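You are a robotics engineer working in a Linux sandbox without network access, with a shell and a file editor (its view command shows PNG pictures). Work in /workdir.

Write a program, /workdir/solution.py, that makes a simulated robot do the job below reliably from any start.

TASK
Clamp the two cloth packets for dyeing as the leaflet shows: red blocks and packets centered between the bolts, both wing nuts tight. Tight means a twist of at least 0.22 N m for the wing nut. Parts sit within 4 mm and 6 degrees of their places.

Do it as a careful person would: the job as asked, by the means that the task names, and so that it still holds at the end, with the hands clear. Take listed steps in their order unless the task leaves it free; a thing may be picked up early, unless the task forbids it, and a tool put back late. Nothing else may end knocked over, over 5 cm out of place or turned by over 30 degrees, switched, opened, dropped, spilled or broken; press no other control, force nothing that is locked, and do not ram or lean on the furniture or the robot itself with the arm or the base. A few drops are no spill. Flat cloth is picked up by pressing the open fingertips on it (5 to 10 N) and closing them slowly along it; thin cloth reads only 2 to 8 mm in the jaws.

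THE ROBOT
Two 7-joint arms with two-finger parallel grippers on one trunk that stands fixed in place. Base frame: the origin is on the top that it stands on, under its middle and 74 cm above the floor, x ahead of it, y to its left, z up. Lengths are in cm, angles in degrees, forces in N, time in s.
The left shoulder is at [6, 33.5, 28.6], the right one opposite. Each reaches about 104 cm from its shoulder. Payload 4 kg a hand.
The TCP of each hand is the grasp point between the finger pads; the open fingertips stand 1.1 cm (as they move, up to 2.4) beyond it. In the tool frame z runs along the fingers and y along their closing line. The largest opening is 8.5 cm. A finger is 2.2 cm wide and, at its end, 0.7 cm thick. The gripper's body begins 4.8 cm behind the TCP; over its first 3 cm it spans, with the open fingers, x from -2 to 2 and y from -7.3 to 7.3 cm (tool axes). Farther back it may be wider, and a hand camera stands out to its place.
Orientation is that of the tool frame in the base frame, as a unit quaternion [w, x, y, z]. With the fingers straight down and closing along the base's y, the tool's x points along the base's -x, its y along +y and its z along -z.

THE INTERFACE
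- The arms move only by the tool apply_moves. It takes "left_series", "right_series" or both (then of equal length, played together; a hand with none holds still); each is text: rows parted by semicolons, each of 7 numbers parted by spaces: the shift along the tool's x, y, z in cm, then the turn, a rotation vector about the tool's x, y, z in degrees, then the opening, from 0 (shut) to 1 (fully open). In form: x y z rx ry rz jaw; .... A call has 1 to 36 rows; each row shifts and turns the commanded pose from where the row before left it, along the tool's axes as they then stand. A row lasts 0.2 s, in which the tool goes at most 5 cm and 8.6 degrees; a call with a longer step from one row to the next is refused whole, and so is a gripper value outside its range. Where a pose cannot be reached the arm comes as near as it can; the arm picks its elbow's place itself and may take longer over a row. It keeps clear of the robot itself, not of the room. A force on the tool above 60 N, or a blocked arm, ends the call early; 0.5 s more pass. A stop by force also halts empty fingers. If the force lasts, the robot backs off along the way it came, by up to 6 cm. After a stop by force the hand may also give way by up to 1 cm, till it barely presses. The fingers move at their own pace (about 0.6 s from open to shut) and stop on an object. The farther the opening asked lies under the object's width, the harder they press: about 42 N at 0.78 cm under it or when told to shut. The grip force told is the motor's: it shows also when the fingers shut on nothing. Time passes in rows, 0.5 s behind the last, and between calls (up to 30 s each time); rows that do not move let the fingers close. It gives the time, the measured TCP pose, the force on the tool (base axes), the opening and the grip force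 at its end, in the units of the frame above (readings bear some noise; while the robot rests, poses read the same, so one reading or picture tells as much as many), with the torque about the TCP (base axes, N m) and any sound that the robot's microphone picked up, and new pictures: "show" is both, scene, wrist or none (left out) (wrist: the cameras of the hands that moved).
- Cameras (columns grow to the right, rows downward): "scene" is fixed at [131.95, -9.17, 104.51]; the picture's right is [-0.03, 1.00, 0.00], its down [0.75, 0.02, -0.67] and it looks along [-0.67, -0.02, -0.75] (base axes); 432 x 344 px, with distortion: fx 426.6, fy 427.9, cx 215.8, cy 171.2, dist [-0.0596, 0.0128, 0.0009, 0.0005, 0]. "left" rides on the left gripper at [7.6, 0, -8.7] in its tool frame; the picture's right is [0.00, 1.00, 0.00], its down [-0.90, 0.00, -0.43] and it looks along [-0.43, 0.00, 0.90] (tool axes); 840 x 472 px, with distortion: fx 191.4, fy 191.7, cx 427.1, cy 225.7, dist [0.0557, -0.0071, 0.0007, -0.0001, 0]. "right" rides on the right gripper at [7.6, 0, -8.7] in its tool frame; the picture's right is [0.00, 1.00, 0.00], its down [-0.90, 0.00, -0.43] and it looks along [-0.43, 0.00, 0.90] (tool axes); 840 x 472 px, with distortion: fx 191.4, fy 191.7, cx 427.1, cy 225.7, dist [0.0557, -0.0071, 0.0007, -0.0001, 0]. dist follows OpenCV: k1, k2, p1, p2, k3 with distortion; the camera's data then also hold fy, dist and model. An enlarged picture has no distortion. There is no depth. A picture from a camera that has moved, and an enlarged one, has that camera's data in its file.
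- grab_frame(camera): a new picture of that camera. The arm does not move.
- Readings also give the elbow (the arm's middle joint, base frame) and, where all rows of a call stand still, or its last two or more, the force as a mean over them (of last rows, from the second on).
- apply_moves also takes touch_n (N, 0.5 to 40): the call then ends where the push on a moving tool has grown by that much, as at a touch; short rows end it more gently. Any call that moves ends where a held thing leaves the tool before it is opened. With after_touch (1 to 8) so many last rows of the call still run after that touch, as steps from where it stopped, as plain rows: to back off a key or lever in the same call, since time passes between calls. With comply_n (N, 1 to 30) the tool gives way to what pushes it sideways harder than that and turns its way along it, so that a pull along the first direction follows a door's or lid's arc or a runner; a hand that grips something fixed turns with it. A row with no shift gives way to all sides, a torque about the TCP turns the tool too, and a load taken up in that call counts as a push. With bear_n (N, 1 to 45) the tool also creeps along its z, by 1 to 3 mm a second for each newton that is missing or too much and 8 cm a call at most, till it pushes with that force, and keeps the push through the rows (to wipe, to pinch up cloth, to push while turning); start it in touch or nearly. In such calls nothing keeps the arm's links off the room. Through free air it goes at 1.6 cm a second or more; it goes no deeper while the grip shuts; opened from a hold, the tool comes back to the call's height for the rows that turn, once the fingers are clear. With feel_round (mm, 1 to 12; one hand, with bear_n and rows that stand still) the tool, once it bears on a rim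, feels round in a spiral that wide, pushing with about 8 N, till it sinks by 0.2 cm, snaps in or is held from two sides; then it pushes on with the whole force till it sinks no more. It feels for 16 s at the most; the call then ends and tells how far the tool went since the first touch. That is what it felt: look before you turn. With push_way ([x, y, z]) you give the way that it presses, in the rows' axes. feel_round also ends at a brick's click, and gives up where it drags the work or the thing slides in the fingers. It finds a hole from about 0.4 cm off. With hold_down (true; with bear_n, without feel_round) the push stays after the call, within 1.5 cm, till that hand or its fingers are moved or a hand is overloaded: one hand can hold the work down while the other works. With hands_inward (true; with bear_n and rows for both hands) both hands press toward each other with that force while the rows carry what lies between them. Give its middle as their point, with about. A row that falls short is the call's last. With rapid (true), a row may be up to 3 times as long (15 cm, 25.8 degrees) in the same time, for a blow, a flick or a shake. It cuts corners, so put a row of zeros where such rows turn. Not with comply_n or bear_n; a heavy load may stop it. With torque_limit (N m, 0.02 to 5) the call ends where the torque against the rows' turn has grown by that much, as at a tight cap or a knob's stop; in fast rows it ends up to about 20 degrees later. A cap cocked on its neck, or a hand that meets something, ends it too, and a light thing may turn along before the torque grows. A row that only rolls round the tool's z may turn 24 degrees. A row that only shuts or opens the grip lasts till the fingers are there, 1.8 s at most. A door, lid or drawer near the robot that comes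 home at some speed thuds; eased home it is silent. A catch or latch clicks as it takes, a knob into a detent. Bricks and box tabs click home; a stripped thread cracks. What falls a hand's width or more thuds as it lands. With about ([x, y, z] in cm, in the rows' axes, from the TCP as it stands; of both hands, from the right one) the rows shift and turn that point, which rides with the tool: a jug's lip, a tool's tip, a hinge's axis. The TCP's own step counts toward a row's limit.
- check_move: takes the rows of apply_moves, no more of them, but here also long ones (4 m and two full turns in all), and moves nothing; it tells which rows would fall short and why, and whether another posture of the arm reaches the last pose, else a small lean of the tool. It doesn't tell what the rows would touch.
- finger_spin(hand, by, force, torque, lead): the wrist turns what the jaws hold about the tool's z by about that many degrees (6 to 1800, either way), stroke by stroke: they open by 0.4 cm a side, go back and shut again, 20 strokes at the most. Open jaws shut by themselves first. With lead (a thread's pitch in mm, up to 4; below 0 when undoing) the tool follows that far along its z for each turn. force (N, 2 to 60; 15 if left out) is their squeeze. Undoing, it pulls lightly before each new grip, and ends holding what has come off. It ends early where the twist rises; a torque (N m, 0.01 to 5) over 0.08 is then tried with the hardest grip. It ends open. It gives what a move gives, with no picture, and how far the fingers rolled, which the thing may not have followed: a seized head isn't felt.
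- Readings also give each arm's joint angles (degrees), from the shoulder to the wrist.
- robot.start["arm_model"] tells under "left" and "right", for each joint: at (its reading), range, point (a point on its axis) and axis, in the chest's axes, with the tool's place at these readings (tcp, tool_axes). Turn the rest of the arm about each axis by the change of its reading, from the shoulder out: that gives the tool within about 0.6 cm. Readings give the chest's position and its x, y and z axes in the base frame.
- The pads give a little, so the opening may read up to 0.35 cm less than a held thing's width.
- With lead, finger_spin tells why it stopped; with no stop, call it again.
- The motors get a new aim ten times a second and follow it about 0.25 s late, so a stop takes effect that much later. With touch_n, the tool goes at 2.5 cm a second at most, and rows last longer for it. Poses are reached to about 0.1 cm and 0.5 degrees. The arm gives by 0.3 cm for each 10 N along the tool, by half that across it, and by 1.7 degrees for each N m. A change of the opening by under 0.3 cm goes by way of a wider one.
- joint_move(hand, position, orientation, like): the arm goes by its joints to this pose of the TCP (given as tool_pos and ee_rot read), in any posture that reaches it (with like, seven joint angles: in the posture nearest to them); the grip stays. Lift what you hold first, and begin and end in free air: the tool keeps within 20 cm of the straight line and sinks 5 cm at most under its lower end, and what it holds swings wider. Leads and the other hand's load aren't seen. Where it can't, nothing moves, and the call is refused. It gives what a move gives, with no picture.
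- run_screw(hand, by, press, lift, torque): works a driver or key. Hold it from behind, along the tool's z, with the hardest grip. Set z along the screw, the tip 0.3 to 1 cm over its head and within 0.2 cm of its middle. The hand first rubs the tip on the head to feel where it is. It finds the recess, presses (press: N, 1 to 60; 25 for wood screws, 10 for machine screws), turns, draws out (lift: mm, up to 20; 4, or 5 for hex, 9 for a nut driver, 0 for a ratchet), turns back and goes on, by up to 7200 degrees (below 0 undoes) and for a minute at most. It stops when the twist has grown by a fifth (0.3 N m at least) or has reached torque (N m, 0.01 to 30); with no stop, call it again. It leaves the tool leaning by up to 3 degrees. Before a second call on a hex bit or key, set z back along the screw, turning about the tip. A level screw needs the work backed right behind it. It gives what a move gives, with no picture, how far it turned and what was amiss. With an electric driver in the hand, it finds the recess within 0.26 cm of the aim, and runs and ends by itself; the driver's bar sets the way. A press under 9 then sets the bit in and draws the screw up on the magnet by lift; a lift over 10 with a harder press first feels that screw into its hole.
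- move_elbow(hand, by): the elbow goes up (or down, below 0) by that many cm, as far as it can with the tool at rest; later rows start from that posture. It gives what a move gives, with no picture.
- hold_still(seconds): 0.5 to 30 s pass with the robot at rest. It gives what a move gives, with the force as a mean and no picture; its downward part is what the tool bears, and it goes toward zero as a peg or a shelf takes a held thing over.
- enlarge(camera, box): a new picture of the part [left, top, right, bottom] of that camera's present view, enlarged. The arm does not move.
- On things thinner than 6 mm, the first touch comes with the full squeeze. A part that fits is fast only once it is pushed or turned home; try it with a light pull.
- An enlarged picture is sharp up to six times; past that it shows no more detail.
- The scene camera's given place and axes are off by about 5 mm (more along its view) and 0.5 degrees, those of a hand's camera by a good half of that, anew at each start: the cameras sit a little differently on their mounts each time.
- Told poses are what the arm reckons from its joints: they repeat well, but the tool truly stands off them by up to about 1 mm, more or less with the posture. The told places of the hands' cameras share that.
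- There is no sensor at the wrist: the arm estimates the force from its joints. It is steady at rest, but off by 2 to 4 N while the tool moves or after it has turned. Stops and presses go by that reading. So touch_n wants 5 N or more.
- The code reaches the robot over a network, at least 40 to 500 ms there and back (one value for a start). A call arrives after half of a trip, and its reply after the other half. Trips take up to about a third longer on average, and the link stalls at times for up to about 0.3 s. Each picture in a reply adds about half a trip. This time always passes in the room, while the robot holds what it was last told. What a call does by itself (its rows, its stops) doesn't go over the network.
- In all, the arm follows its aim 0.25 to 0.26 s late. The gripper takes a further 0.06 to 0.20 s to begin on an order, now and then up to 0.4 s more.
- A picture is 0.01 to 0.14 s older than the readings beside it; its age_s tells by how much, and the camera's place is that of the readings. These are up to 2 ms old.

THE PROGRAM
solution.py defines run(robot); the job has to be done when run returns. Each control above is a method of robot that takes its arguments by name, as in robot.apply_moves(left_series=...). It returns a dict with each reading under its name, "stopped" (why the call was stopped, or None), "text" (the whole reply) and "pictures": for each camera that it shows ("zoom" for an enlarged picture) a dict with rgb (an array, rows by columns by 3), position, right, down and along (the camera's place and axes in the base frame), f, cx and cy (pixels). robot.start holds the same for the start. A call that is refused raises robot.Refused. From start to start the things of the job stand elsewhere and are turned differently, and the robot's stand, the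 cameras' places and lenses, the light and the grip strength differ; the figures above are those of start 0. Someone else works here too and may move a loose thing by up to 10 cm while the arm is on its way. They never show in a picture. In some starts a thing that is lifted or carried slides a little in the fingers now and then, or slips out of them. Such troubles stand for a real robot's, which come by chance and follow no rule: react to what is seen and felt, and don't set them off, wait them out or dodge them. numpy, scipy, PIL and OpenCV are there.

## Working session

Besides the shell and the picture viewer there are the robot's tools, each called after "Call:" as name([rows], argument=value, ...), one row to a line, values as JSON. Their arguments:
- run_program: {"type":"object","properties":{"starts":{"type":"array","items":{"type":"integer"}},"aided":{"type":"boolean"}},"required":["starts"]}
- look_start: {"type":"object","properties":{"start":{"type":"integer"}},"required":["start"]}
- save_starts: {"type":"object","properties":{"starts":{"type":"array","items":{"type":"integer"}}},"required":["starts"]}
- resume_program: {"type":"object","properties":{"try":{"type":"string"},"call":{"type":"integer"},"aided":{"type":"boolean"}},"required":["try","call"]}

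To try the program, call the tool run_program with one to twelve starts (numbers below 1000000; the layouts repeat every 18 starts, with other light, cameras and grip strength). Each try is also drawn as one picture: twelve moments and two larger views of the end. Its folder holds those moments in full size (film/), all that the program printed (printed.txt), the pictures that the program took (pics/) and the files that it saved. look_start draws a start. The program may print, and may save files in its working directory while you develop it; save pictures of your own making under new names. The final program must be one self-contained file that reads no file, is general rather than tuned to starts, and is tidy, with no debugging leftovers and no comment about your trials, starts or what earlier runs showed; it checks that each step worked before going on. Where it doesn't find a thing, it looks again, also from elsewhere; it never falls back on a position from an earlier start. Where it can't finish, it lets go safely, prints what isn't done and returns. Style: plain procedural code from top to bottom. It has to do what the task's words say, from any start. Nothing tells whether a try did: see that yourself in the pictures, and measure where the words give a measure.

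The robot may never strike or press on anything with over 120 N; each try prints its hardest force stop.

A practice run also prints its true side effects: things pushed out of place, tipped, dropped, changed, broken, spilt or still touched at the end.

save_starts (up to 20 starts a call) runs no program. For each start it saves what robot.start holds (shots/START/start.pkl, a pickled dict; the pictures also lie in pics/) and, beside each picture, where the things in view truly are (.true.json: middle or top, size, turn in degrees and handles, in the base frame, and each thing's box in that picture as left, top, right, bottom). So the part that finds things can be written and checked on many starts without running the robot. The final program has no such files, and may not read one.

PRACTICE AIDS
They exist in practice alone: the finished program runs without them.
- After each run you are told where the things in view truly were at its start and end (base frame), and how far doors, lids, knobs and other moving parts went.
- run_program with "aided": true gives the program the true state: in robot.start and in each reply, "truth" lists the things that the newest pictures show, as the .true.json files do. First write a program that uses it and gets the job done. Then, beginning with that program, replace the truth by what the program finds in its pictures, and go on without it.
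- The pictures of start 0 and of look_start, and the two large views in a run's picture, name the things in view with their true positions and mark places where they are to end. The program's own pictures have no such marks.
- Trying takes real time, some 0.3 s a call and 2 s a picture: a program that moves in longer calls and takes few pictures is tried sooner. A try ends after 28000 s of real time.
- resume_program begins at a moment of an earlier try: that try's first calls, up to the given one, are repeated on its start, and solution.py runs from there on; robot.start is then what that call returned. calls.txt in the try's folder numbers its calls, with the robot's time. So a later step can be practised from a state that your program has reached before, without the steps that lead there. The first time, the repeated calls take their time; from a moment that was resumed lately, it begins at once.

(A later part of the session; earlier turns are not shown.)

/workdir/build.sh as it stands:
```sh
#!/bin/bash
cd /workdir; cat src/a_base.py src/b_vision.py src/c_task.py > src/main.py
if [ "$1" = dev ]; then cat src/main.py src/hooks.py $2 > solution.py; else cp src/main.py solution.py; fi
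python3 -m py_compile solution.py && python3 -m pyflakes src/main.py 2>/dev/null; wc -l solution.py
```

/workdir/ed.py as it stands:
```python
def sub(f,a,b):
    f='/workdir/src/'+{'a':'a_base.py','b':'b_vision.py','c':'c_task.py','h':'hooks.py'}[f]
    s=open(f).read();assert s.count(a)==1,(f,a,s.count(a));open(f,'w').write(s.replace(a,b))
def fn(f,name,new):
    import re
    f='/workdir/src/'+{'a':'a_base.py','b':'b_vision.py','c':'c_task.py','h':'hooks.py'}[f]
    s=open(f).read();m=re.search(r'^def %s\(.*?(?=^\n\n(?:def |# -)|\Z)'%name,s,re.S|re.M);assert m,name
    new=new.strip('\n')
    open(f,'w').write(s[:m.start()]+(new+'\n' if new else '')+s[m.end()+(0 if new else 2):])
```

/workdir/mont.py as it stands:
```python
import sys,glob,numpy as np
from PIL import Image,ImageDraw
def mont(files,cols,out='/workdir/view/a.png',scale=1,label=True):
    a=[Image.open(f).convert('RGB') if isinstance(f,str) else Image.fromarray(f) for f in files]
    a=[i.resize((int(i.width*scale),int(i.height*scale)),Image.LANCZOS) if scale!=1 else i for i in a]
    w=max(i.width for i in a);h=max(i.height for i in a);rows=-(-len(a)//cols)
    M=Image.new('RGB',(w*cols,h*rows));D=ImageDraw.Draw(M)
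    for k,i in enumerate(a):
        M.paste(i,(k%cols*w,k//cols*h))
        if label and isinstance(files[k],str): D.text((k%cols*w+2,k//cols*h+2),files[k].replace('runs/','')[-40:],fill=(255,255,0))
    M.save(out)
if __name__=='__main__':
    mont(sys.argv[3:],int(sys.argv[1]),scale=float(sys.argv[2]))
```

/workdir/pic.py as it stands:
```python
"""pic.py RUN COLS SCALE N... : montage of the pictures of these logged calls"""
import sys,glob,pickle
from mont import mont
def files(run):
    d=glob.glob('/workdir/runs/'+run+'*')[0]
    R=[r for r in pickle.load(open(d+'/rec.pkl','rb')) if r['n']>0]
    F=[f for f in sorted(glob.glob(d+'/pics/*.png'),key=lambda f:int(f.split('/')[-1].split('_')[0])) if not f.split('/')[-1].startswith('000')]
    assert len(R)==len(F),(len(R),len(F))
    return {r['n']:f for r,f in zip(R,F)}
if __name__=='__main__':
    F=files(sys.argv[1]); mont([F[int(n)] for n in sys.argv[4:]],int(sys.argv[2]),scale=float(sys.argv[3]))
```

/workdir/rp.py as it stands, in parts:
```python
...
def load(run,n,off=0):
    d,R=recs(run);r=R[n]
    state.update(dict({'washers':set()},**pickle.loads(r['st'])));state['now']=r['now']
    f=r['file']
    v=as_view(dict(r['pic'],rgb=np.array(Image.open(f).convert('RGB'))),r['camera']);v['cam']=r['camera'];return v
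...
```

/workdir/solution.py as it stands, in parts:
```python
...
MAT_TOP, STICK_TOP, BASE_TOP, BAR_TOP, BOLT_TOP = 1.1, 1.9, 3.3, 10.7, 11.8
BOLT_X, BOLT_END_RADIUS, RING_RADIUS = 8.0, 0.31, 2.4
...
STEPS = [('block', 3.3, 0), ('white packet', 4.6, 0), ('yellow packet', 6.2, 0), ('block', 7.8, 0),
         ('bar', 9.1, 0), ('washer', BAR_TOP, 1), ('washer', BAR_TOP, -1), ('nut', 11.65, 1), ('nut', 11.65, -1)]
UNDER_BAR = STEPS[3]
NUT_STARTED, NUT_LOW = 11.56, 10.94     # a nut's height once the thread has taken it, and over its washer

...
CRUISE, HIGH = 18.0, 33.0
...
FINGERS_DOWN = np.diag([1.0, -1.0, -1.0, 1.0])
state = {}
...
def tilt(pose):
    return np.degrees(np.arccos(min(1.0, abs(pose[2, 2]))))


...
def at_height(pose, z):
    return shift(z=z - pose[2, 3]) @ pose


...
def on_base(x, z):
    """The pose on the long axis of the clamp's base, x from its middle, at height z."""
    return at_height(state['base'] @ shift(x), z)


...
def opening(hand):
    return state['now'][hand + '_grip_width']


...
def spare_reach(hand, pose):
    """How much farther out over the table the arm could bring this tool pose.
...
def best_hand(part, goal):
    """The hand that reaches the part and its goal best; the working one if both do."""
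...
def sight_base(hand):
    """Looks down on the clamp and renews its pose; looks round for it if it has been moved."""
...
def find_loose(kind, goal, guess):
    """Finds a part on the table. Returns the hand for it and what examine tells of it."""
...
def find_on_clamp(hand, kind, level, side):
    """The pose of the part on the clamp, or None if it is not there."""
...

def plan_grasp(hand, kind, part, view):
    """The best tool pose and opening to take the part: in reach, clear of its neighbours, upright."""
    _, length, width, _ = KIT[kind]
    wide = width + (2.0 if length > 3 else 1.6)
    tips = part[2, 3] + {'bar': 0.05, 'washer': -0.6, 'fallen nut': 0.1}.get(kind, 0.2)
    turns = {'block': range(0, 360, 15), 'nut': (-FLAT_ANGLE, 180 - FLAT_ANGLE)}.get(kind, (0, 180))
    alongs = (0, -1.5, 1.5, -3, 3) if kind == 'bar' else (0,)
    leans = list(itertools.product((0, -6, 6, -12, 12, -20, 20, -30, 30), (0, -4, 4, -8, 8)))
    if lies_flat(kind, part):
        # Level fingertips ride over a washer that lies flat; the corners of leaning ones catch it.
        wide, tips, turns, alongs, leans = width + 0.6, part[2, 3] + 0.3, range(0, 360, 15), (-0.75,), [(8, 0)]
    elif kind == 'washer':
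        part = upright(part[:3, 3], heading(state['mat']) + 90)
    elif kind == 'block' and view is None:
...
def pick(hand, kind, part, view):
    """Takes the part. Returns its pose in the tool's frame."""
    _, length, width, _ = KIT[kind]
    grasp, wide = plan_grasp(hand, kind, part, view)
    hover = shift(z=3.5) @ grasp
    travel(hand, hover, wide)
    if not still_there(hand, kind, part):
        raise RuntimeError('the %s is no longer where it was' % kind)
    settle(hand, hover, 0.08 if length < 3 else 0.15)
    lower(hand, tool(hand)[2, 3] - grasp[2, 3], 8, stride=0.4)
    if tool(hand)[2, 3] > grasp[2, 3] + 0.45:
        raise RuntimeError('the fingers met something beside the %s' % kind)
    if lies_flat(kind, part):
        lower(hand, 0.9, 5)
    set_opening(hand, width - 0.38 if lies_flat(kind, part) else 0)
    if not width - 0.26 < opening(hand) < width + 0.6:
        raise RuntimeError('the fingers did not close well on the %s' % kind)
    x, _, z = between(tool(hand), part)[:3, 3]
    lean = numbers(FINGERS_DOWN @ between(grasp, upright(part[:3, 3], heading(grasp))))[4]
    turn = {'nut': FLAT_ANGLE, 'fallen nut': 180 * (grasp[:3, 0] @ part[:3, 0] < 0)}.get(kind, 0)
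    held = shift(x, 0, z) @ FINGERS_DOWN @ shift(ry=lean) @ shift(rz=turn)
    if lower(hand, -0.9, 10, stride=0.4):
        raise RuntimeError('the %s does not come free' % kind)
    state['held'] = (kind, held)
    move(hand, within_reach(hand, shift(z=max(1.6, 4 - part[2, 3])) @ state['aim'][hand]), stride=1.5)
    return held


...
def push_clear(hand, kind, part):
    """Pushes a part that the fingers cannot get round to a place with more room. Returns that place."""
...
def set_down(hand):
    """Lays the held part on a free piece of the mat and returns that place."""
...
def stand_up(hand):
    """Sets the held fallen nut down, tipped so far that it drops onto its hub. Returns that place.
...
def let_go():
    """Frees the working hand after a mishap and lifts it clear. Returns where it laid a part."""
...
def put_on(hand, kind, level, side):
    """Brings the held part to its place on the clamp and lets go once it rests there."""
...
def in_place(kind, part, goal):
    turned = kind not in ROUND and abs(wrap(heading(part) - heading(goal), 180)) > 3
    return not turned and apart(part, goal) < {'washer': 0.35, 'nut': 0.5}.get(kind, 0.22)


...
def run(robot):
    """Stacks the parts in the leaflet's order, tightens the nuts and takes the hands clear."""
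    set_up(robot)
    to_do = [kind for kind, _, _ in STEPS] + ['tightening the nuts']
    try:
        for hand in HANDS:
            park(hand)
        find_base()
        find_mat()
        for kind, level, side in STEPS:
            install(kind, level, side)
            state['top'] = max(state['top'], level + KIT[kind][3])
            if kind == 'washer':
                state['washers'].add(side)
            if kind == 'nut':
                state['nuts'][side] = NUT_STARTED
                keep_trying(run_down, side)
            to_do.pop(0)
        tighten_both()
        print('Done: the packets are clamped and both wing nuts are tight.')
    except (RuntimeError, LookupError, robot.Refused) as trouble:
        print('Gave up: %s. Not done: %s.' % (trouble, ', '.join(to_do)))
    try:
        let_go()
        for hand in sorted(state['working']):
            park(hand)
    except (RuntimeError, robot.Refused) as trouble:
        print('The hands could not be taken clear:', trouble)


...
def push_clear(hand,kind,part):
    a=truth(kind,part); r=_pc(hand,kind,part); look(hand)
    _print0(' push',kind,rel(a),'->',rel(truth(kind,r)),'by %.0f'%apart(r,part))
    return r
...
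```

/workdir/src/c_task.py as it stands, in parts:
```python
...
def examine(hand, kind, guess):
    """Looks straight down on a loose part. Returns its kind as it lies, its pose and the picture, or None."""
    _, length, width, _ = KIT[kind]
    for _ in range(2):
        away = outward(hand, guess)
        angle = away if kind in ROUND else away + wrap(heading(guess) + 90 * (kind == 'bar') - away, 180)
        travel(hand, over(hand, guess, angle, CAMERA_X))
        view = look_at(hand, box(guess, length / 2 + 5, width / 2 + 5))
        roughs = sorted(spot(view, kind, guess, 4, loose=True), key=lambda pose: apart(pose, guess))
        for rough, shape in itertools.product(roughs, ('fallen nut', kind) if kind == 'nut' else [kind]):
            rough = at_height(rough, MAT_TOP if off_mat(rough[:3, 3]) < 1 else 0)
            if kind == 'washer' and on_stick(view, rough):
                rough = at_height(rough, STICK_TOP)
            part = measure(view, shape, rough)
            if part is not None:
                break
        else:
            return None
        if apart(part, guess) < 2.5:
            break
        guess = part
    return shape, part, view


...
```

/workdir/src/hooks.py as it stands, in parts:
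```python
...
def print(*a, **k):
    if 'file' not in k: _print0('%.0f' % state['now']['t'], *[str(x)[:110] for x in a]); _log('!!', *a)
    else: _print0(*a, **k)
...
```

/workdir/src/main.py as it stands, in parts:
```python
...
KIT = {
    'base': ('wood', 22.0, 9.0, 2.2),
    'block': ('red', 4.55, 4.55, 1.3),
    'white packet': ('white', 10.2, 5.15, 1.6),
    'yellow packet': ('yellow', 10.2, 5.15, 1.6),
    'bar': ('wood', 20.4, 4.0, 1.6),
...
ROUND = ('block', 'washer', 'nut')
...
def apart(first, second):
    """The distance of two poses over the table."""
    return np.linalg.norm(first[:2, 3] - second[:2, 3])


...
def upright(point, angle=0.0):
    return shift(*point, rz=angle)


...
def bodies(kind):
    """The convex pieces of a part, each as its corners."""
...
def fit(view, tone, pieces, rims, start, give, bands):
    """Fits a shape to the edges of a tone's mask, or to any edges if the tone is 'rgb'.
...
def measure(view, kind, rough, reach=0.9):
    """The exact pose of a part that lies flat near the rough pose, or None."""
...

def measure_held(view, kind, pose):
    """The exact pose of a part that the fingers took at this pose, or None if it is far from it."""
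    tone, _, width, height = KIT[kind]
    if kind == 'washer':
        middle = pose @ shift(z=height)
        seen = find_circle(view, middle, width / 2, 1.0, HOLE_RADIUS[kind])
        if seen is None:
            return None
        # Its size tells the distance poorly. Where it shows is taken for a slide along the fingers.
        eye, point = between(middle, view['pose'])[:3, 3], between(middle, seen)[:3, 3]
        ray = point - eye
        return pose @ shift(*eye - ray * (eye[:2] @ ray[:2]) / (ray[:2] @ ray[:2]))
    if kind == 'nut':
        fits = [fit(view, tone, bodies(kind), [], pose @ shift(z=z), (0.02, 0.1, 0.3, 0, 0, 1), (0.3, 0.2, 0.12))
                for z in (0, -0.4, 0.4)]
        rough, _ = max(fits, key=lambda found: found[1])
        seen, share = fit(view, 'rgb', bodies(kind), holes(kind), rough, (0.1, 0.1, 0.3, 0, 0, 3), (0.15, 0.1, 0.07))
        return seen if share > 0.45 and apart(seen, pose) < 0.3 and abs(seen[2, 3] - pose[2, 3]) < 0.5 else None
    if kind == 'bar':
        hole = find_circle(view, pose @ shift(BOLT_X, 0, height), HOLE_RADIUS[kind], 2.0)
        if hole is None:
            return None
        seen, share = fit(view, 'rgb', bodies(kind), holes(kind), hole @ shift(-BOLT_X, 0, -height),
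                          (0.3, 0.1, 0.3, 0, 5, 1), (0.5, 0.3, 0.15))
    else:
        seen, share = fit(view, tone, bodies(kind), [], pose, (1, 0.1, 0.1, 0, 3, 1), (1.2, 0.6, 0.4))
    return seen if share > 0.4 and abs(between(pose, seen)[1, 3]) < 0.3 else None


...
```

```bash
cd /workdir && for r in 016_start11 017_start0 025_start370 025_start371 034_start411 041_start416 044_start515; do echo "== $r"; grep -n -B7 "held thing left" runs/$r/log.txt | grep -v "truth\|fit\|circle" | cut -c1-190 | tail -8; done 2>&1 | head -80
```

```text
== 016_start11
65-  47.3    #23 r 9 {'touch_n': 8} D[58.37 -18.96 3.47|h15.2 t0.1] w 6.6 F [2.1, 0.1, 2.5] Tz 0.12 J7 -8.3  
66-  49.1    #24 r 2  D[58.38 -18.97 3.48|h15.1 t0.2] w 4.44 F [0.5, 0.0, 1.5] Tz 0.2 J7 -8.4  
68-  50.3    #25 r 3  D[58.36 -18.91 6.97|h15.1 t0.2] w 4.44 F [0.7, 0.5, -1.7] Tz 0.05 J7 -7.9  
70-  50.3 pick (right block [58.33 -18.95 1.10|h0.0 t0.0] view20) -> D[-0.03 0.00 2.38|h0.0 t0.0]  cpu 0.4
71-  50.3 == place (right block 3.30 0)
72:  53.9    #26 r 15  D[41.36 0.08 18.02|h0.1 t0.4] w 0.0 F [-0.2, -0.7, 0.3] Tz -0.09 J7 -48.0 stopped in row 15 (right hand): the held thing left the tool; the commanded pose is now the m
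74:  53.9 !! Trying again: a move was stopped: stopped in row 15 (right hand): the held thing left the tool; the commanded pose is now the measured one
== 017_start0
240- 175.1 plan_grasp (right bar [55.30 -4.21 1.10|h49.2 t0.0] view90) -> (D[55.30 -4.21 3.38|h49.2 t0.0] 6.00)  c0.1
241- 179.4    #93 r 16  D[55.35 -4.17 6.81|h49.2 t0.1] w 5.96 F [0.3, -0.9, 0.7] Tz -0.18 J7 26.7  
243- 179.4 measure (view94 bar [55.30 -4.21 1.10|h49.2 t0.0]) -> [55.29 -4.17 1.10|h49.1 t0.0] TRUE [55.4, -4.2, 1.9] y50.0 t0 z1.1 c0.0
244- 182.2    #95 r 9 {'touch_n': 8} D[55.30 -4.19 3.37|h49.2 t0.2] w 5.96 F [0.7, -1.7, -1.4] Tz 0.09 J7 27.8  
245- 183.6    #96 r 2  D[55.33 -4.17 3.44|h49.2 t0.2] w 4.0 F [0.7, -1.3, -1.1] Tz 0.03 J7 27.7  
247: 185.6    #97 r 3  D[55.36 -4.15 7.25|h49.2 t0.3] w 0.0 F [0.4, -0.2, 0.0] Tz -0.05 J7 27.0 stopped in row 3 (right hand): the held thing left the tool; the commanded pose is now the mea
249: 185.6 !! Trying again: a move was stopped: stopped in row 3 (right hand): the held thing left the tool; the commanded pose is now the measured one
== 025_start370
250- 183.5    #98 r 2  D[71.15 -6.60 3.41|h85.4 t0.0] w 4.01 F [0.3, 0.1, -0.4] Tz -0.03 J 14 75 -36 32 35 79 53  
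251- 184.8    #99 r 3 {'touch_n': 10} D[71.17 -6.53 4.40|h85.4 t0.0] w 4.01 F [0.9, -0.2, -2.7] Tz -0.01 J 14 74 -36 32 35 80 53  
253- 185.8    #100 r 2  D[71.09 -6.56 7.24|h85.4 t0.2] w 4.01 F [0.7, 1.3, -1.5] Tz 0.05 J 15 72 -36 30 34 83 54  
255- 185.8 pick (right bar [71.19 -6.52 1.10|h85.4 t0.0] view92) -> D[0.08 0.00 2.31|h0.0 t0.0]  c0.2
256- 185.8 == place (right bar 9.10 0)
257: 188.2    #101 r 14  D[61.93 -5.06 14.24|h90.0 t0.3] w 0.0 F [1.6, 0.2, -0.3] Tz 0.09 J 11 57 -40 56 34 77 46 stopped in row 9 (right hand): the held thing left the tool; the commanded p
259: 188.2 !! Trying again: a move was stopped: stopped in row 9 (right hand): the held thing left the tool; the commanded pose is now the measured one
== 025_start371
506- 468.7    #229 l 2  D[58.45 28.03 3.67|h-92.8 t0.0] w 1.44 F [0.8, 0.7, 0.0] Tz 0.04 J 9 47 6 89 -6 44 92  
507- 470.1    #230 l 3 {'touch_n': 10} D[58.53 27.98 4.62|h-92.8 t0.2] w 1.44 F [-0.3, 0.6, 1.0] Tz -0.1 J 9 46 6 89 -6 45 92  
509- 471.2    #231 l 2  D[58.45 28.02 7.49|h-92.8 t0.0] w 0.48 F [-0.9, -1.7, 2.3] Tz -0.22 J 9 44 6 88 -5 49 92  
511- 471.2 pick (left nut [58.49 28.04 1.10|h-70.0 t0.0] view224) -> D[-0.01 0.00 2.57|h-22.5 t0.0]  c0.2
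512- 471.2 == place (left nut 11.70 -1)
513: 472.3    #232 l 32  D[58.42 27.22 7.51|h-89.5 t0.2] w 0.0 F [-0.3, -0.8, 1.0] Tz -0.08 J 10 44 6 88 -6 49 88 stopped in row 2 (left hand): the held thing left the tool; the commanded po
515: 472.3 !! Trying again: a move was stopped: stopped in row 2 (left hand): the held thing left the tool; the commanded pose is now the measured one
== 034_start411
== 041_start416
601- 693.4    #334 l 15  D[56.03 3.00 18.03|h-31.3 t0.2] w 5.84 F [-1.0, -1.5, -1.6] Tz -0.06 J 27 44 -8 66 6 71 -4  
602- 693.4 spot (view335 nut [62.53 -0.90 1.10|h39.5 t0.0] 4) -> ([60.53 0.40 1.10|h0.0 t0.0] [61.93 -1.30 1.10|h0.0 t0.0])  c0.0
603- 693.4 measure (view335 fallen nut [61.93 -1.30 1.10|h0.0 t0.0]) -> [61.26 -0.40 1.10|h39.6 t0.0]  c0.0
604- 693.4 plan_grasp (left fallen nut [61.26 -0.40 1.10|h39.6 t0.0] view335) -> (D[61.86 0.24 3.69|h38.5 t30.3] 5.45)  c0.0
605- 698.4    #336 l 17  D[61.85 0.28 7.13|h38.5 t30.3] w 5.44 F [-0.8, -1.0, -1.0] Tz 0.12 J 16 71 -7 35 -21 87 -55  
606- 698.4 still_there (left fallen nut [61.26 -0.40 1.10|h39.6 t0.0]) -> True  c0.1
607- 701.6    #338 l 9 {'touch_n': 8} D[61.83 0.30 3.72|h38.5 t30.3] w 5.44 F [0.6, 1.2, -0.3] Tz -0.02 J 16 73 -7 36 -21 84 -54  
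608: 703.4    #339 l 2  D[61.86 0.29 3.71|h38.4 t30.4] w 0.0 F [1.2, 1.2, -0.2] Tz 0.05 J 16 73 -7 36 -21 84 -54 stopped in row 2 (left hand): the held thing left the tool; the commanded pos
== 044_start515
```

```bash
cd /workdir && cat runs/045_start600/printed.txt | head -30; grep -n "^ *[0-9.]* measure (" runs/045_start600/log.txt | grep packet | cut -c1-200 | tail -22; echo; grep -n "^ *[0-9.]* measure (" runs/045_start601/log.txt | grep packet | cut -c1-200 | tail -16
```

```text
DROP block from (-0.0 0.0 5.3) to (0.0 -0.0 z4.0 y30 t0)
DROP white packet from (-0.0 10.5 4.8) to (-0.0 10.5 z1.9 y1 t0)
DROP yellow packet from (-5.1 -8.9 4.8) to (-5.2 -9.0 z3.2 y-2 t14)
  yellow packet is no longer where it was
 push yellow packet (-5.2 -9.1 z3.2 y-2 t14) -> (-1.6 -9.0 z3.5 y2 t0) by 3
  fingers met something behind the yellow packet
  yellow packet is no longer where it was
  fingers met something behind the yellow packet
  yellow packet is no longer where it was
  fingers met something behind the yellow packet
  yellow packet is no longer where it was
  fingers met something behind the yellow packet
  yellow packet is no longer where it was
  fingers met something behind the yellow packet
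  yellow packet is no longer where it was
Gave up: the yellow packet could not be put in its place. No
283: 221.6 measure (view127 yellow packet [52.28 -5.03 1.10|h45.0 t0.0]) -> [52.68 -4.83 1.10|h46.7 t0.0] TRUE [52.3, -5.0, 3.5] y47.0 t0 z2.7 c0.0
287: 224.4 measure (view129 yellow packet [52.68 -4.83 1.10|h46.7 t0.0]) -> [52.18 -5.41 1.10|h46.7 t0.0] TRUE [52.3, -5.0, 3.5] y47.0 t0 z2.7 c0.0
297: 229.6 measure (view133 yellow packet [52.28 -5.03 1.10|h45.0 t0.0]) -> [52.64 -4.87 1.10|h46.7 t0.0] TRUE [52.3, -5.0, 3.5] y47.0 t0 z2.7 c0.0
301: 232.1 measure (view135 yellow packet [52.64 -4.87 1.10|h46.7 t0.0]) -> [52.23 -5.37 1.10|h46.8 t0.0] TRUE [52.3, -5.0, 3.5] y47.0 t0 z2.7 c0.0
311: 237.3 measure (view139 yellow packet [52.28 -5.03 1.10|h45.0 t0.0]) -> [52.67 -4.85 1.10|h46.8 t0.0] TRUE [52.3, -5.0, 3.5] y47.0 t0 z2.7 c0.0
324: 251.4 measure (view148 yellow packet [52.28 -5.03 1.10|h45.0 t0.0]) -> [52.67 -4.83 1.10|h46.8 t0.0] TRUE [52.3, -5.0, 3.5] y47.0 t0 z2.7 c0.0
328: 254.1 measure (view150 yellow packet [52.67 -4.83 1.10|h46.8 t0.0]) -> [52.20 -5.38 1.10|h46.7 t0.0] TRUE [52.3, -5.0, 3.5] y47.0 t0 z2.7 c0.0
338: 259.4 measure (view154 yellow packet [52.28 -5.03 1.10|h45.0 t0.0]) -> [52.64 -4.86 1.10|h46.7 t0.0] TRUE [52.3, -5.0, 3.5] y47.0 t0 z2.7 c0.0
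342: 262.0 measure (view156 yellow packet [52.64 -4.86 1.10|h46.7 t0.0]) -> [52.17 -5.34 1.10|h46.7 t0.0] TRUE [52.3, -5.0, 3.5] y47.0 t0 z2.7 c0.0
352: 267.3 measure (view160 yellow packet [52.28 -5.03 1.10|h45.0 t0.0]) -> [52.66 -4.88 1.10|h46.7 t0.0] TRUE [52.3, -5.0, 3.5] y47.0 t0 z2.7 c0.1
365: 281.8 measure (view169 yellow packet [52.28 -5.03 1.10|h45.0 t0.0]) -> [52.68 -4.86 1.10|h46.7 t0.0] TRUE [52.3, -5.0, 3.5] y47.0 t0 z2.7 c0.1
369: 284.6 measure (view171 yellow packet [52.68 -4.86 1.10|h46.7 t0.0]) -> [52.14 -5.38 1.10|h46.8 t0.0] TRUE [52.3, -5.0, 3.5] y47.0 t0 z2.7 c0.1
379: 290.1 measure (view175 yellow packet [52.28 -5.03 1.10|h45.0 t0.0]) -> [52.65 -4.87 1.10|h46.7 t0.0] TRUE [52.3, -5.0, 3.5] y47.0 t0 z2.7 c0.1
383: 292.6 measure (view177 yellow packet [52.65 -4.87 1.10|h46.7 t0.0]) -> [52.22 -5.37 1.10|h46.7 t0.0] TRUE [52.3, -5.0, 3.5] y47.0 t0 z2.7 c0.0
393: 297.9 measure (view181 yellow packet [52.28 -5.03 1.10|h45.0 t0.0]) -> [52.65 -4.87 1.10|h46.6 t0.0] TRUE [52.3, -5.0, 3.5] y47.0 t0 z2.7 c0.0
406: 312.8 measure (view190 yellow packet [52.28 -5.03 1.10|h45.0 t0.0]) -> [52.72 -4.80 1.10|h46.7 t0.0] TRUE [52.3, -5.0, 3.5] y47.0 t0 z2.7 c0.0
410: 316.3 measure (view192 yellow packet [52.72 -4.80 1.10|h46.7 t0.0]) -> [52.14 -5.42 1.10|h46.7 t0.0] TRUE [52.3, -5.0, 3.5] y47.0 t0 z2.7 c0.1
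420: 321.8 measure (view196 yellow packet [52.28 -5.03 1.10|h45.0 t0.0]) -> [52.66 -4.87 1.10|h46.6 t0.0] TRUE [52.3, -5.0, 3.5] y47.0 t0 z2.7 c0.0
424: 324.4 measure (view198 yellow packet [52.66 -4.87 1.10|h46.6 t0.0]) -> [52.22 -5.41 1.10|h46.8 t0.0] TRUE [52.3, -5.0, 3.5] y47.0 t0 z2.7 c0.0
434: 330.6 measure (view202 yellow packet [52.28 -5.03 1.10|h45.0 t0.0]) -> [52.65 -4.88 1.10|h46.8 t0.0] TRUE [52.3, -5.0, 3.5] y47.0 t0 z2.7 c0.1
447: 344.9 measure (view211 yellow packet [52.28 -5.03 1.10|h45.0 t0.0]) -> [52.66 -4.83 1.10|h46.7 t0.0] TRUE [52.3, -5.0, 3.5] y47.0 t0 z2.7 c0.0
451: 347.4 measure (view213 yellow packet [52.66 -4.83 1.10|h46.7 t0.0]) -> [52.19 -5.40 1.10|h46.8 t0.0] TRUE [52.3, -5.0, 3.5] y47.0 t0 z2.7 c0.0

208: 166.7 measure (view83 yellow packet [55.18 -28.09 1.10|h85.0 t0.0]) -> [55.11 -28.04 1.10|h86.1 t0.0] TRUE [55.0, -28.0, 1.9] y86.0 t0 z1.1 c0.0
212: 169.4 measure (view85 yellow packet [55.11 -28.04 1.10|h86.1 t0.0]) -> [55.14 -27.94 1.10|h86.0 t0.0] TRUE [55.0, -28.0, 1.9] y86.0 t0 z1.1 c0.0
241: 194.2 measure (view99 yellow packet [61.43 -7.59 1.10|h90.0 t0.0]) -> [61.51 -7.21 1.10|h89.9 t0.0] TRUE [61.3, -7.6, 3.5] y90.0 t0 z2.7 c0.0
245: 196.9 measure (view101 yellow packet [61.51 -7.21 1.10|h89.9 t0.0]) -> [61.66 -7.88 1.10|h89.4 t0.0] TRUE [61.3, -7.6, 3.5] y90.0 t0 z2.7 c0.0
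255: 202.4 measure (view105 yellow packet [61.43 -7.34 1.10|h90.0 t0.0]) -> [61.23 -7.13 1.10|h89.4 t0.0] TRUE [61.3, -7.6, 3.5] y90.0 t0 z2.7 c0.1
259: 205.2 measure (view107 yellow packet [61.23 -7.13 1.10|h89.4 t0.0]) -> [61.55 -7.95 1.10|h89.4 t0.0] TRUE [61.3, -7.6, 3.5] y90.0 t0 z2.7 c0.1
269: 212.1 measure (view111 yellow packet [61.43 -7.59 1.10|h90.0 t0.0]) -> [61.27 -7.18 1.10|h89.4 t0.0] TRUE [61.3, -7.6, 3.5] y90.0 t0 z2.7 c0.0
280: 229.9 measure (view120 yellow packet [58.77 -7.65 1.10|h85.0 t0.0]) -> [58.76 -7.36 1.10|h89.6 t0.0] TRUE [58.5, -7.7, 3.5] y90.0 t0 z2.7 c0.1
284: 232.6 measure (view122 yellow packet [58.76 -7.36 1.10|h89.6 t0.0]) -> [58.67 -7.99 1.10|h89.4 t0.0] TRUE [58.5, -7.7, 3.5] y90.0 t0 z2.7 c0.0
294: 237.9 measure (view126 yellow packet [58.93 -7.59 1.10|h85.0 t0.0]) -> [58.76 -7.29 1.10|h89.7 t0.0] TRUE [58.5, -7.7, 3.5] y90.0 t0 z2.7 c0.0
298: 240.6 measure (view128 yellow packet [58.76 -7.29 1.10|h89.7 t0.0]) -> [58.65 -7.98 1.10|h89.4 t0.0] TRUE [58.5, -7.7, 3.5] y90.0 t0 z2.7 c0.0
308: 247.3 measure (view132 yellow packet [58.93 -7.59 1.10|h85.0 t0.0]) -> [58.34 -7.26 1.10|h89.3 t0.0] TRUE [58.5, -7.7, 3.5] y90.0 t0 z2.7 c0.0
337: 310.3 measure (view158 yellow packet [41.18 45.41 0.00|h170.0 t0.0]) -> [40.77 45.45 0.00|h171.9 t0.0] TRUE [48.8, -4.9, 5.4] y88.0 t0 z4.6 c0.0
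341: 313.6 measure (view160 yellow packet [40.77 45.45 0.00|h171.9 t0.0]) -> [40.66 45.53 0.00|h172.4 t0.0] TRUE [48.8, -4.9, 5.4] y88.0 t0 z4.6 c0.1
365: 359.2 measure (view178 yellow packet [40.43 45.41 0.00|h170.0 t0.0]) -> None TRUE [48.8, -4.9, 5.4] y88.0 t0 z4.6 c0.0
369: 362.8 measure (view180 yellow packet [40.43 45.16 0.00|h175.0 t0.0]) -> None TRUE [48.8, -4.9, 5.4] y88.0 t0 z4.6 c0.0
```

View /workdir/start0/pics/000_scene.png

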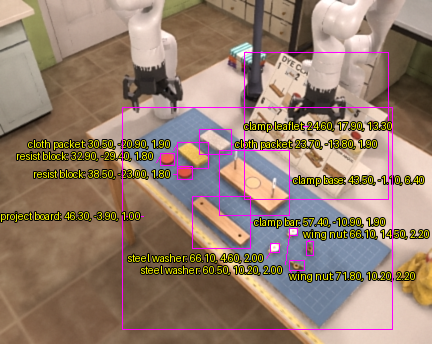

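```bash
cd /workdir && cat > t15.py <<'E'
from rp import *
import re
def P(s):
    m=re.match(r'\[(\S+) (\S+) (\S+)\|h(\S+) ',s); return upright([float(m.group(i)) for i in (1,2,3)],float(m.group(4)))
out=[]
for d in sorted(glob.glob('runs/04[15]_start*')):
    run=os.path.basename(d); L=open(d+'/log.txt').read().split('\n')
    for i,l in enumerate(L):
        m=re.search(r' measure \(view(\d+) (block|white packet|yellow packet|bar) (\[.*?\])\) -> (\[.*?\]) (.*)',l)
        if not m or not any(' spot (view%s '%m.group(1) in x for x in L[i-3:i]): continue
        kind=m.group(2); p=P(m.group(4))
        if p[2,3]>2: continue
        v=load(run,int(m.group(1)))
        tone=KIT[kind][0]
        _,s0=fit(v,tone,bodies(kind),[],p,(1,1,0,0,0,10*(kind not in ROUND)),(0.4,))
        q,s=fit(v,tone,bodies(kind),[],p,(1,1,2,0,0,10*(kind not in ROUND)),(0.8,0.5,0.3))
        out.append((kind,q[2,3]-p[2,3],s0,s,run,m.group(1),q[:3,3],m.group(5)[:40]))
for k in ('block','white packet','yellow packet','bar'):
    o=[x for x in out if x[0]==k]
    z=np.array([x[1] for x in o]); print(k,len(o),np.percentile(z,[0,10,50,90,100]),'share',np.percentile([x[2] for x in o],[0,10,50]),np.percentile([x[3] for x in o],[0,10,50]))
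    seen=0
    for x in o:
        if (abs(x[1])>0.5 or x[3]<0.7) and seen<14: seen+=1;print('   %.2f %.2f %.2f'%x[1:4],*x[4:])
E
python3 t15.py
```

```text
block 60 [0.16 0.18 0.26 1.07 1.22] share [0.64 0.68 1.  ] [0.91 1.   1.  ]
   1.07 0.68 0.99 045_start607 105 [51.33 -2.08  2.17] TRUE [51.4, -2.1, 2.9] y64.0 t147 z0.7 c
   1.01 0.72 0.99 045_start607 111 [51.32 -2.09  2.11] TRUE [51.4, -2.1, 2.9] y64.0 t147 z0.7 c
   1.02 0.68 1.00 045_start607 117 [51.32 -2.09  2.12] TRUE [51.4, -2.1, 2.9] y64.0 t147 z0.7 c
   1.15 0.69 1.00 045_start607 126 [51.25 -2.08  2.25] TRUE [51.3, -2.1, 2.8] y64.0 t149 z0.7 c
   1.17 0.66 1.00 045_start607 132 [51.27 -2.08  2.27] TRUE [51.3, -2.1, 2.8] y64.0 t149 z0.7 c
   1.13 0.66 1.00 045_start607 138 [51.26 -2.04  2.23] TRUE [51.3, -2.1, 2.8] y64.0 t149 z0.7 c
   1.15 0.68 1.00 045_start607 147 [51.24 -2.08  2.25] TRUE [51.3, -2.1, 2.8] y65.0 t150 z0.7 c
   1.20 0.65 0.99 045_start607 153 [51.22 -2.06  2.3 ] TRUE [51.3, -2.1, 2.8] y65.0 t150 z0.7 c
   1.22 0.64 1.00 045_start607 159 [51.28 -2.08  2.32] TRUE [51.3, -2.1, 2.8] y65.0 t150 z0.7 c
white packet 40 [0.2  0.23 0.33 1.05 1.2 ] share [0.41 0.45 1.  ] [0.6  0.75 0.99]
   0.23 0.60 0.60 045_start600 53 [39.54  9.85  1.33] TRUE [39.5, 9.9, 1.9] y46.0 t0 z1.1 c0.0
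   0.26 0.61 0.61 045_start601 67 [41.07 -5.03  1.36] TRUE [41.0, -5.0, 1.9] y90.0 t0 z1.1 c0.
   0.75 0.62 0.72 045_start604 70 [ 42.61 -12.76   1.85] TRUE [42.5, -12.9, 2.9] y34.0 t15 z0.6 c
   1.00 0.49 0.75 045_start605 70 [40.3  -0.05  2.1 ] TRUE [40.3, 0.0, 3.2] y90.0 t32 z1.1 c0.
   0.95 0.44 0.75 045_start605 76 [40.29 -0.07  2.05] TRUE [40.3, 0.0, 3.2] y90.0 t32 z1.1 c0.
   0.95 0.56 0.76 045_start605 82 [40.3  -0.09  2.05] TRUE [40.3, 0.0, 3.2] y90.0 t32 z1.1 c0.
   1.07 0.41 0.78 045_start605 91 [40.1  -0.09  2.17] TRUE [40.1, 0.0, 3.1] y90.0 t30 z1.1 c0.
   1.03 0.42 0.79 045_start605 97 [40.14 -0.09  2.13] TRUE [40.1, 0.0, 3.1] y90.0 t30 z1.1 c0.
   1.09 0.42 0.78 045_start605 103 [40.12 -0.13  2.19] TRUE [40.1, 0.0, 3.1] y90.0 t30 z1.1 c0.
   1.20 0.46 0.78 045_start605 112 [40.03 -0.08  2.3 ] TRUE [40.0, 0.0, 3.0] y90.0 t28 z1.1 c0.
   1.05 0.50 0.78 045_start605 118 [40.05 -0.12  2.15] TRUE [40.0, 0.0, 3.0] y90.0 t28 z1.1 c0.
   1.08 0.45 0.76 045_start605 124 [40.03 -0.07  2.18] TRUE [40.0, 0.0, 3.0] y90.0 t28 z1.1 c0.
yellow packet 63 [-0.53 -0.19 -0.06  1.46  1.81] share [0.45 0.53 0.97] [0.41 0.88 0.99]
   0.59 0.65 0.80 045_start600 85 [49.89 -7.55  1.69] TRUE [49.8, -7.6, 3.2] y43.0 t14 z1.1 c0
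   0.65 0.66 0.80 045_start600 91 [49.9  -7.56  1.75] TRUE [49.8, -7.6, 3.2] y43.0 t14 z1.1 c0
   0.63 0.66 0.78 045_start600 97 [49.92 -7.53  1.73] TRUE [49.8, -7.6, 3.2] y43.0 t14 z1.1 c0
   1.43 0.51 0.99 045_start600 106 [52.31 -5.08  2.53] TRUE [52.3, -5.0, 3.5] y47.0 t0 z2.7 c0.
   1.45 0.53 1.00 045_start600 112 [52.32 -5.07  2.55] TRUE [52.3, -5.0, 3.5] y47.0 t0 z2.7 c0.
   1.44 0.53 1.00 045_start600 118 [52.3  -5.07  2.54] TRUE [52.3, -5.0, 3.5] y47.0 t0 z2.7 c0.
   1.41 0.53 1.00 045_start600 127 [52.33 -5.05  2.51] TRUE [52.3, -5.0, 3.5] y47.0 t0 z2.7 c0.
   1.40 0.53 1.00 045_start600 133 [52.31 -5.06  2.5 ] TRUE [52.3, -5.0, 3.5] y47.0 t0 z2.7 c0.
   1.40 0.53 1.00 045_start600 139 [52.34 -5.04  2.5 ] TRUE [52.3, -5.0, 3.5] y47.0 t0 z2.7 c0.
   1.45 0.53 1.00 045_start600 148 [52.31 -5.07  2.55] TRUE [52.3, -5.0, 3.5] y47.0 t0 z2.7 c0.
   1.46 0.53 1.00 045_start600 154 [52.3  -5.07  2.56] TRUE [52.3, -5.0, 3.5] y47.0 t0 z2.7 c0.
   1.44 0.53 1.00 045_start600 160 [52.31 -5.08  2.54] TRUE [52.3, -5.0, 3.5] y47.0 t0 z2.7 c0.
   1.44 0.53 1.00 045_start600 169 [52.31 -5.08  2.54] TRUE [52.3, -5.0, 3.5] y47.0 t0 z2.7 c0.
   1.41 0.53 1.00 045_start600 175 [52.31 -5.07  2.51] TRUE [52.3, -5.0, 3.5] y47.0 t0 z2.7 c0.
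bar 22 [-0.06 -0.04  0.01  0.12  0.73] share [0.76 0.89 1.  ] [0.72 0.91 0.99]
   0.73 0.82 0.72 045_start602 171 [72.77  3.45  1.83] TRUE [72.6, 3.7, 1.7] y-91.0 t27 z0.0 c0
   0.53 0.76 0.99 045_start603 209 [65.57  1.12  1.63] TRUE [65.5, 0.9, 2.5] y-133.0 t3 z1.1 c0
```

```bash
cd /workdir && cat > t16.py <<'E'
from rp import *
import re
from multiprocessing import Pool
def P(s):
    m=re.match(r'\[(\S+) (\S+) (\S+)\|h(\S+) ',s); return upright([float(m.group(i)) for i in (1,2,3)],float(m.group(4)))
def work(d):
    out=[]
    run=os.path.basename(d); L=open(d+'/log.txt').read().split('\n')
    for i,l in enumerate(L):
        m=re.search(r' measure \(view(\d+) (block|white packet|yellow packet|bar) (\[.*?\])\) -> (\[.*?\]) (.*)',l)
        if not m: continue
        kind=m.group(2); p=P(m.group(4))
        typ='clamp' if p[2,3]>2 else 'exam' if any(' spot (view%s '%m.group(1) in x for x in L[i-3:i]) else 'hover'
        v=load(run,int(m.group(1)))
        tone=KIT[kind][0]
        _,s0=fit(v,tone,bodies(kind),[],p,(1,1,0,0,0,10*(kind not in ROUND)),(0.4,))
        q,s=fit(v,tone,bodies(kind),[],p,(1,1,2,0,0,10*(kind not in ROUND)),(0.8,0.5,0.4))
        out.append((kind,typ,q[2,3]-p[2,3],s0,s,run,m.group(1),q[:3,3],m.group(5)[:40]))
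    return out
if __name__=='__main__':
    out=sum(Pool(6).map(work,sorted(glob.glob('runs/041_start*')+glob.glob('runs/034_start*'))),[])
    for k in ('block','white packet','yellow packet','bar'):
      for typ in 'exam','hover','clamp':
        o=[x for x in out if x[0]==k and x[1]==typ]
        if not o: continue
        z=np.array([x[2] for x in o]); print(k,typ,len(o),np.percentile(z,[0,10,50,90,100]),'share',np.percentile([x[3] for x in o],[0,10,50]),np.percentile([x[4] for x in o],[0,10,50]))
        for x in o:
            if x[2]>0.5: print('   %.2f %.2f %.2f'%x[2:5],*x[5:])
E
nproc; python3 t16.py
```

```text
2
block exam 54 [0.14 0.18 0.26 0.32 0.4 ] share [1. 1. 1.] [1. 1. 1.]
block hover 51 [-0.2  -0.12 -0.07 -0.03  0.08] share [0.89 1.   1.  ] [0.89 1.   1.  ]
block clamp 49 [-0.05 -0.    0.06  0.35  0.49] share [1. 1. 1.] [1. 1. 1.]
white packet exam 26 [0.12 0.23 0.3  0.37 0.4 ] share [0.96 0.99 1.  ] [0.96 0.99 1.  ]
white packet hover 25 [-0.19 -0.02  0.04  0.08  0.13] share [0.78 0.99 1.  ] [0.86 1.   1.  ]
white packet clamp 24 [0.05 0.07 0.11 0.15 0.16] share [0.99 1.   1.  ] [0.97 0.99 0.99]
yellow packet exam 25 [-0.27 -0.23 -0.17 -0.14 -0.05] share [0.97 0.99 0.99] [0.99 0.99 1.  ]
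yellow packet hover 25 [-0.27 -0.24 -0.18 -0.14 -0.08] share [0.47 0.97 0.99] [0.51 0.99 1.  ]
yellow packet clamp 24 [-0.18 -0.15 -0.09 -0.07 -0.05] share [0.99 0.99 1.  ] [0.99 1.   1.  ]
bar exam 27 [-0.08 -0.05 -0.    0.07  0.4 ] share [0.72 0.87 1.  ] [0.71 0.89 1.  ]
bar hover 27 [-0.09 -0.06 -0.    0.07  1.28] share [0.66 0.81 0.99] [0.76 0.83 0.99]
   1.28 0.66 0.76 034_start404 111 [72.82  1.93  2.38]  c0.0
```

```bash
cd /workdir && sed -n 312,345p runs/045_start601/log.txt | grep -v "#\|truth" | cut -c1-200; python3 - <<'E'
import sys; sys.path.insert(0,'/workdir')
from pic import files
from mont import mont
F=files('045_start601'); k=sorted(F); print(k[k.index(132):k.index(132)+16])
E
```

```text
 260.9 push_clear (right yellow packet [58.34 -7.26 1.10|h89.3 t0.0]) -> [55.34 -7.22 1.10|h89.3 t0.0]  c0.2
 265.5 spot (view141 yellow packet [55.34 -7.22 1.10|h89.3 t0.0] 4) -> ()  c0.1
 265.5 spot (view142 yellow packet [56.18 -4.59 1.10|h90.0 t0.0] 52) -> ()  c1.7
 265.5 spot (view143 yellow packet [56.18 -4.59 1.10|h90.0 t0.0] 52) -> ([42.68 44.66 1.10|h5.0 t0.0])  c1.5
 273.4 spot (view145 yellow packet [56.18 -4.59 1.10|h90.0 t0.0] 52) -> ([39.18 44.41 1.10|h175.0 t0.0])  c1.6
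 282.8 spot (view148 yellow packet [56.18 -4.59 1.10|h90.0 t0.0] 52) -> ([41.18 44.66 1.10|h175.0 t0.0])  c1.6
 291.1 spot (view151 yellow packet [56.18 -4.59 1.10|h90.0 t0.0] 52) -> ([37.43 43.66 1.10|h115.0 t0.0])  c1.6
 296.1 spot (view153 yellow packet [56.18 -4.59 1.10|h90.0 t0.0] 52) -> ()  c1.6
 302.7 spot (view155 yellow packet [56.18 -4.59 1.10|h90.0 t0.0] 52) -> ()  c1.7
 310.3 spot (view158 yellow packet [42.68 44.66 1.10|h5.0 t0.0] 4) -> ([41.18 45.41 1.10|h170.0 t0.0])  c0.1
 310.3       fit yellow share 0.44
 310.3 measure (view158 yellow packet [41.18 45.41 0.00|h170.0 t0.0]) -> [40.77 45.45 0.00|h171.9 t0.0] TRUE [48.8, -4.9, 5.4] y88.0 t0 z4.6 c0.0
 310.3 plan_grasp (left yellow packet [40.77 45.45 0.00|h171.9 t0.0] view158) -> (D[40.77 45.45 2.25|h-8.1 t0.0] 7.15)  c0.0
 313.6       fit yellow share 0.41
 313.6 measure (view160 yellow packet [40.77 45.45 0.00|h171.9 t0.0]) -> [40.66 45.53 0.00|h172.4 t0.0] TRUE [48.8, -4.9, 5.4] y88.0 t0 z4.6 c0.1
 313.6 still_there (left yellow packet [40.77 45.45 0.00|h171.9 t0.0]) -> True  c0.2
 317.1 !! Trying again: the fingers met something beside the yellow packet
 317.1 == let_go ()
[132, 134, 139, 141, 142, 143, 145, 148, 151, 153, 155, 158, 160, 163, 164, 166]
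```

```bash
cd /workdir && cat > e.py <<'E'
from ed import *
sub('b','''def measure_held(view''','''def measure_height(view, kind, flat):
    """The pose of a loose part, raised if it shows so large that it rests on something; None if it fits ill."""
    give = (1, 1, 2, 0, 0, 10 * (kind not in ROUND))
    pose, share = fit(view, KIT[kind][0], bodies(kind), [], flat, give, (0.8, 0.5, 0.3))
    if share < 0.5:
        return None
    return pose if pose[2, 3] > flat[2, 3] + 0.5 else flat


def measure_held(view''')
sub('c','''            part = measure(view, shape, rough)
            if part is not None:
''','''            part = measure(view, shape, rough)
            if part is not None and length > 3:
                part = measure_height(view, kind, part)
            if part is not None:
''')
E
python3 e.py; ./build.sh; cat > t17.py <<'E'
from rp import *
import re
def P(s):
    m=re.match(r'\[(\S+) (\S+) (\S+)\|h(\S+) ',s); return upright([float(m.group(i)) for i in (1,2,3)],float(m.group(4)))
for d in sorted(glob.glob('runs/045_start*')):
    run=os.path.basename(d); L=open(d+'/log.txt').read().split('\n'); last=None; seen=set()
    for i,l in enumerate(L):
        m=re.search(r' measure \(view(\d+) (block|white packet|yellow packet|bar) (\[.*?\])\) -> (\[.*?\]) (.*)',l)
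        if not m: continue
        kind=m.group(2); p=P(m.group(4))
        if p[2,3]>2: continue
        v=load(run,int(m.group(1)))
        if any(' spot (view%s '%m.group(1) in x for x in L[i-3:i]):
            q=measure_height(v,kind,p); last=None
            s=fit(v, KIT[kind][0], bodies(kind), [], p, (1, 1, 2, 0, 0, 10 * (kind not in ROUND)), (0.8, 0.5, 0.3))[1]
            if (q is None or q is not p or s<0.7) and m.group(5)[:30] not in seen:
                seen.add(m.group(5)[:30]); last=q
                print(run,m.group(1),kind,'%.2f'%s,None if q is None else q[:3,3],m.group(5)[:40])
        elif last is not None:
            c=measure(v,kind,last); print('      hover',None if c is None else '%.2f'%apart(c,last)); last=None
E
python3 t17.py
```

```text
1438 solution.py
045_start600 53 white packet 0.60 [39.57  9.86  1.1 ] TRUE [39.5, 9.9, 1.9] y46.0 t0 z1.1 c0.0
      hover 0.07
045_start600 85 yellow packet 0.80 [49.89 -7.55  1.69] TRUE [49.8, -7.6, 3.2] y43.0 t14 z1.1 c0
      hover 0.51
045_start600 106 yellow packet 0.99 [52.31 -5.08  2.53] TRUE [52.3, -5.0, 3.5] y47.0 t0 z2.7 c0.
      hover 0.05
045_start601 67 white packet 0.61 [41.08 -5.    1.1 ] TRUE [41.0, -5.0, 1.9] y90.0 t0 z1.1 c0.
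      hover 0.10
045_start601 99 yellow packet 0.99 [61.4  -7.6   2.68] TRUE [61.3, -7.6, 3.5] y90.0 t0 z2.7 c0.
      hover 0.10
045_start601 120 yellow packet 1.00 [58.56 -7.72  2.84] TRUE [58.5, -7.7, 3.5] y90.0 t0 z2.7 c0.
      hover 0.12
045_start601 158 yellow packet 0.41 None TRUE [48.8, -4.9, 5.4] y88.0 t0 z4.6 c0.
045_start602 171 bar 0.72 [72.77  3.45  1.83] TRUE [72.6, 3.7, 1.7] y-91.0 t27 z0.0 c0
      hover 0.27
045_start603 209 bar 0.99 [65.57  1.12  1.63] TRUE [65.5, 0.9, 2.5] y-133.0 t3 z1.1 c0
      hover 0.16
045_start604 70 white packet 0.72 [ 42.61 -12.76   1.85] TRUE [42.5, -12.9, 2.9] y34.0 t15 z0.6 c
      hover 0.31
045_start605 70 white packet 0.75 [40.3  -0.05  2.1 ] TRUE [40.3, 0.0, 3.2] y90.0 t32 z1.1 c0.
045_start605 91 white packet 0.78 [40.1  -0.09  2.17] TRUE [40.1, 0.0, 3.1] y90.0 t30 z1.1 c0.
045_start605 112 white packet 0.78 [40.03 -0.08  2.3 ] TRUE [40.0, 0.0, 3.0] y90.0 t28 z1.1 c0.
      hover 0.23
045_start607 105 block 0.99 [51.33 -2.08  2.17] TRUE [51.4, -2.1, 2.9] y64.0 t147 z0.7 c
045_start607 126 block 1.00 [51.25 -2.08  2.25] TRUE [51.3, -2.1, 2.8] y64.0 t149 z0.7 c
045_start607 147 block 1.00 [51.24 -2.08  2.25] TRUE [51.3, -2.1, 2.8] y65.0 t150 z0.7 c
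```

```bash
cd /workdir && cat > e.py <<'E'
from ed import *
sub('c','''def plan_grasp(hand''','''def propped(kind, part):
    """Whether a large loose part rests on something, so that it may lie aslant."""
    return KIT[kind][1] > 3 and MAT_TOP + 0.1 < part[2, 3] < BASE_TOP - 0.1


def plan_grasp(hand''')
sub('c',"""    tips = part[2, 3] + {'bar': 0.05, 'washer': -0.6, 'fallen nut': 0.1}.get(kind, 0.2)
""","""    tips = part[2, 3] + {'bar': 0.05, 'washer': -0.6, 'fallen nut': 0.1}.get(kind, 0.2) - 0.7 * propped(kind, part)
""")
sub('c',"""grasp[2, 3] + 0.45:
        raise RuntimeError('the fingers met something beside the %s' % kind)""","""grasp[2, 3] + 0.45 + 0.8 * propped(kind, part):
        raise RuntimeError('the fingers met something beside the %s' % kind)""")
fn('c','install','''
def install(step, carried=False):
    """Fetches the part of this step and puts it in its place, till a look at the clamp shows it there.

    With carried, the part is first sought on the clamp. A part that has fallen may have knocked
    the one under it, so that one is then checked again.
    """
    kind, level, side = STEPS[step]
    guess, offered, troubled, misses = None, carried, False, 0
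    for _ in range(20):
        try:
            if troubled:
                guess, troubled = let_go(), False
            goal, shape, part, view = on_base(side * BOLT_X, level), kind, None, None
            if carried:
                hand = best_hand(goal, goal)
                part = find_on_clamp(hand, kind, level, side)
                goal, carried = on_base(side * BOLT_X, level), False
            if part is None:
                hand, shape, part, view = find_loose(kind, goal, guess)
                if offered and step and not side:
                    install(step - 1, carried=True)
                    guess, offered = part, False
                    continue
            elif in_place(kind, part, goal):
                return
            if misses >= 2 and view is not None and kind != 'washer':
                misses = 0
                guess = push_clear(hand, shape, part)
                continue
            if kind == 'bar':
                sight_base(hand)
            misses += 1
            held = pick(hand, shape, part, view)
            misses = 0
            askew = (tilt(held) > 2 and kind != 'washer') or opening(hand) > KIT[kind][2] + 0.15 or propped(kind, part)
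            knocked = view is None and not side and apart(part, goal) > 0.6
            if shape == 'fallen nut':
                guess = stand_up(hand)
            elif askew or knocked or spare_reach(hand, at_height(goal, CRUISE) @ FINGERS_DOWN) < 0:
                guess = set_down(hand)
            else:
                carried, offered, guess = True, True, None
                put_on(hand, kind, level, side)
        except (RuntimeError, state['robot'].Refused) as trouble:
            print('Trying again:', trouble)
            troubled = True
    raise RuntimeError('the %s could not be put in its place' % kind)
''')
sub('a','UNDER_BAR = STEPS[3]\n','')
sub('c','''        for kind, level, side in STEPS:
            install(kind, level, side)
''','''        for step, (kind, level, side) in enumerate(STEPS):
            install(step)
''')
E
python3 e.py; ./build.sh; awk 'length>120' solution.py
```

```text
1450 solution.py
```

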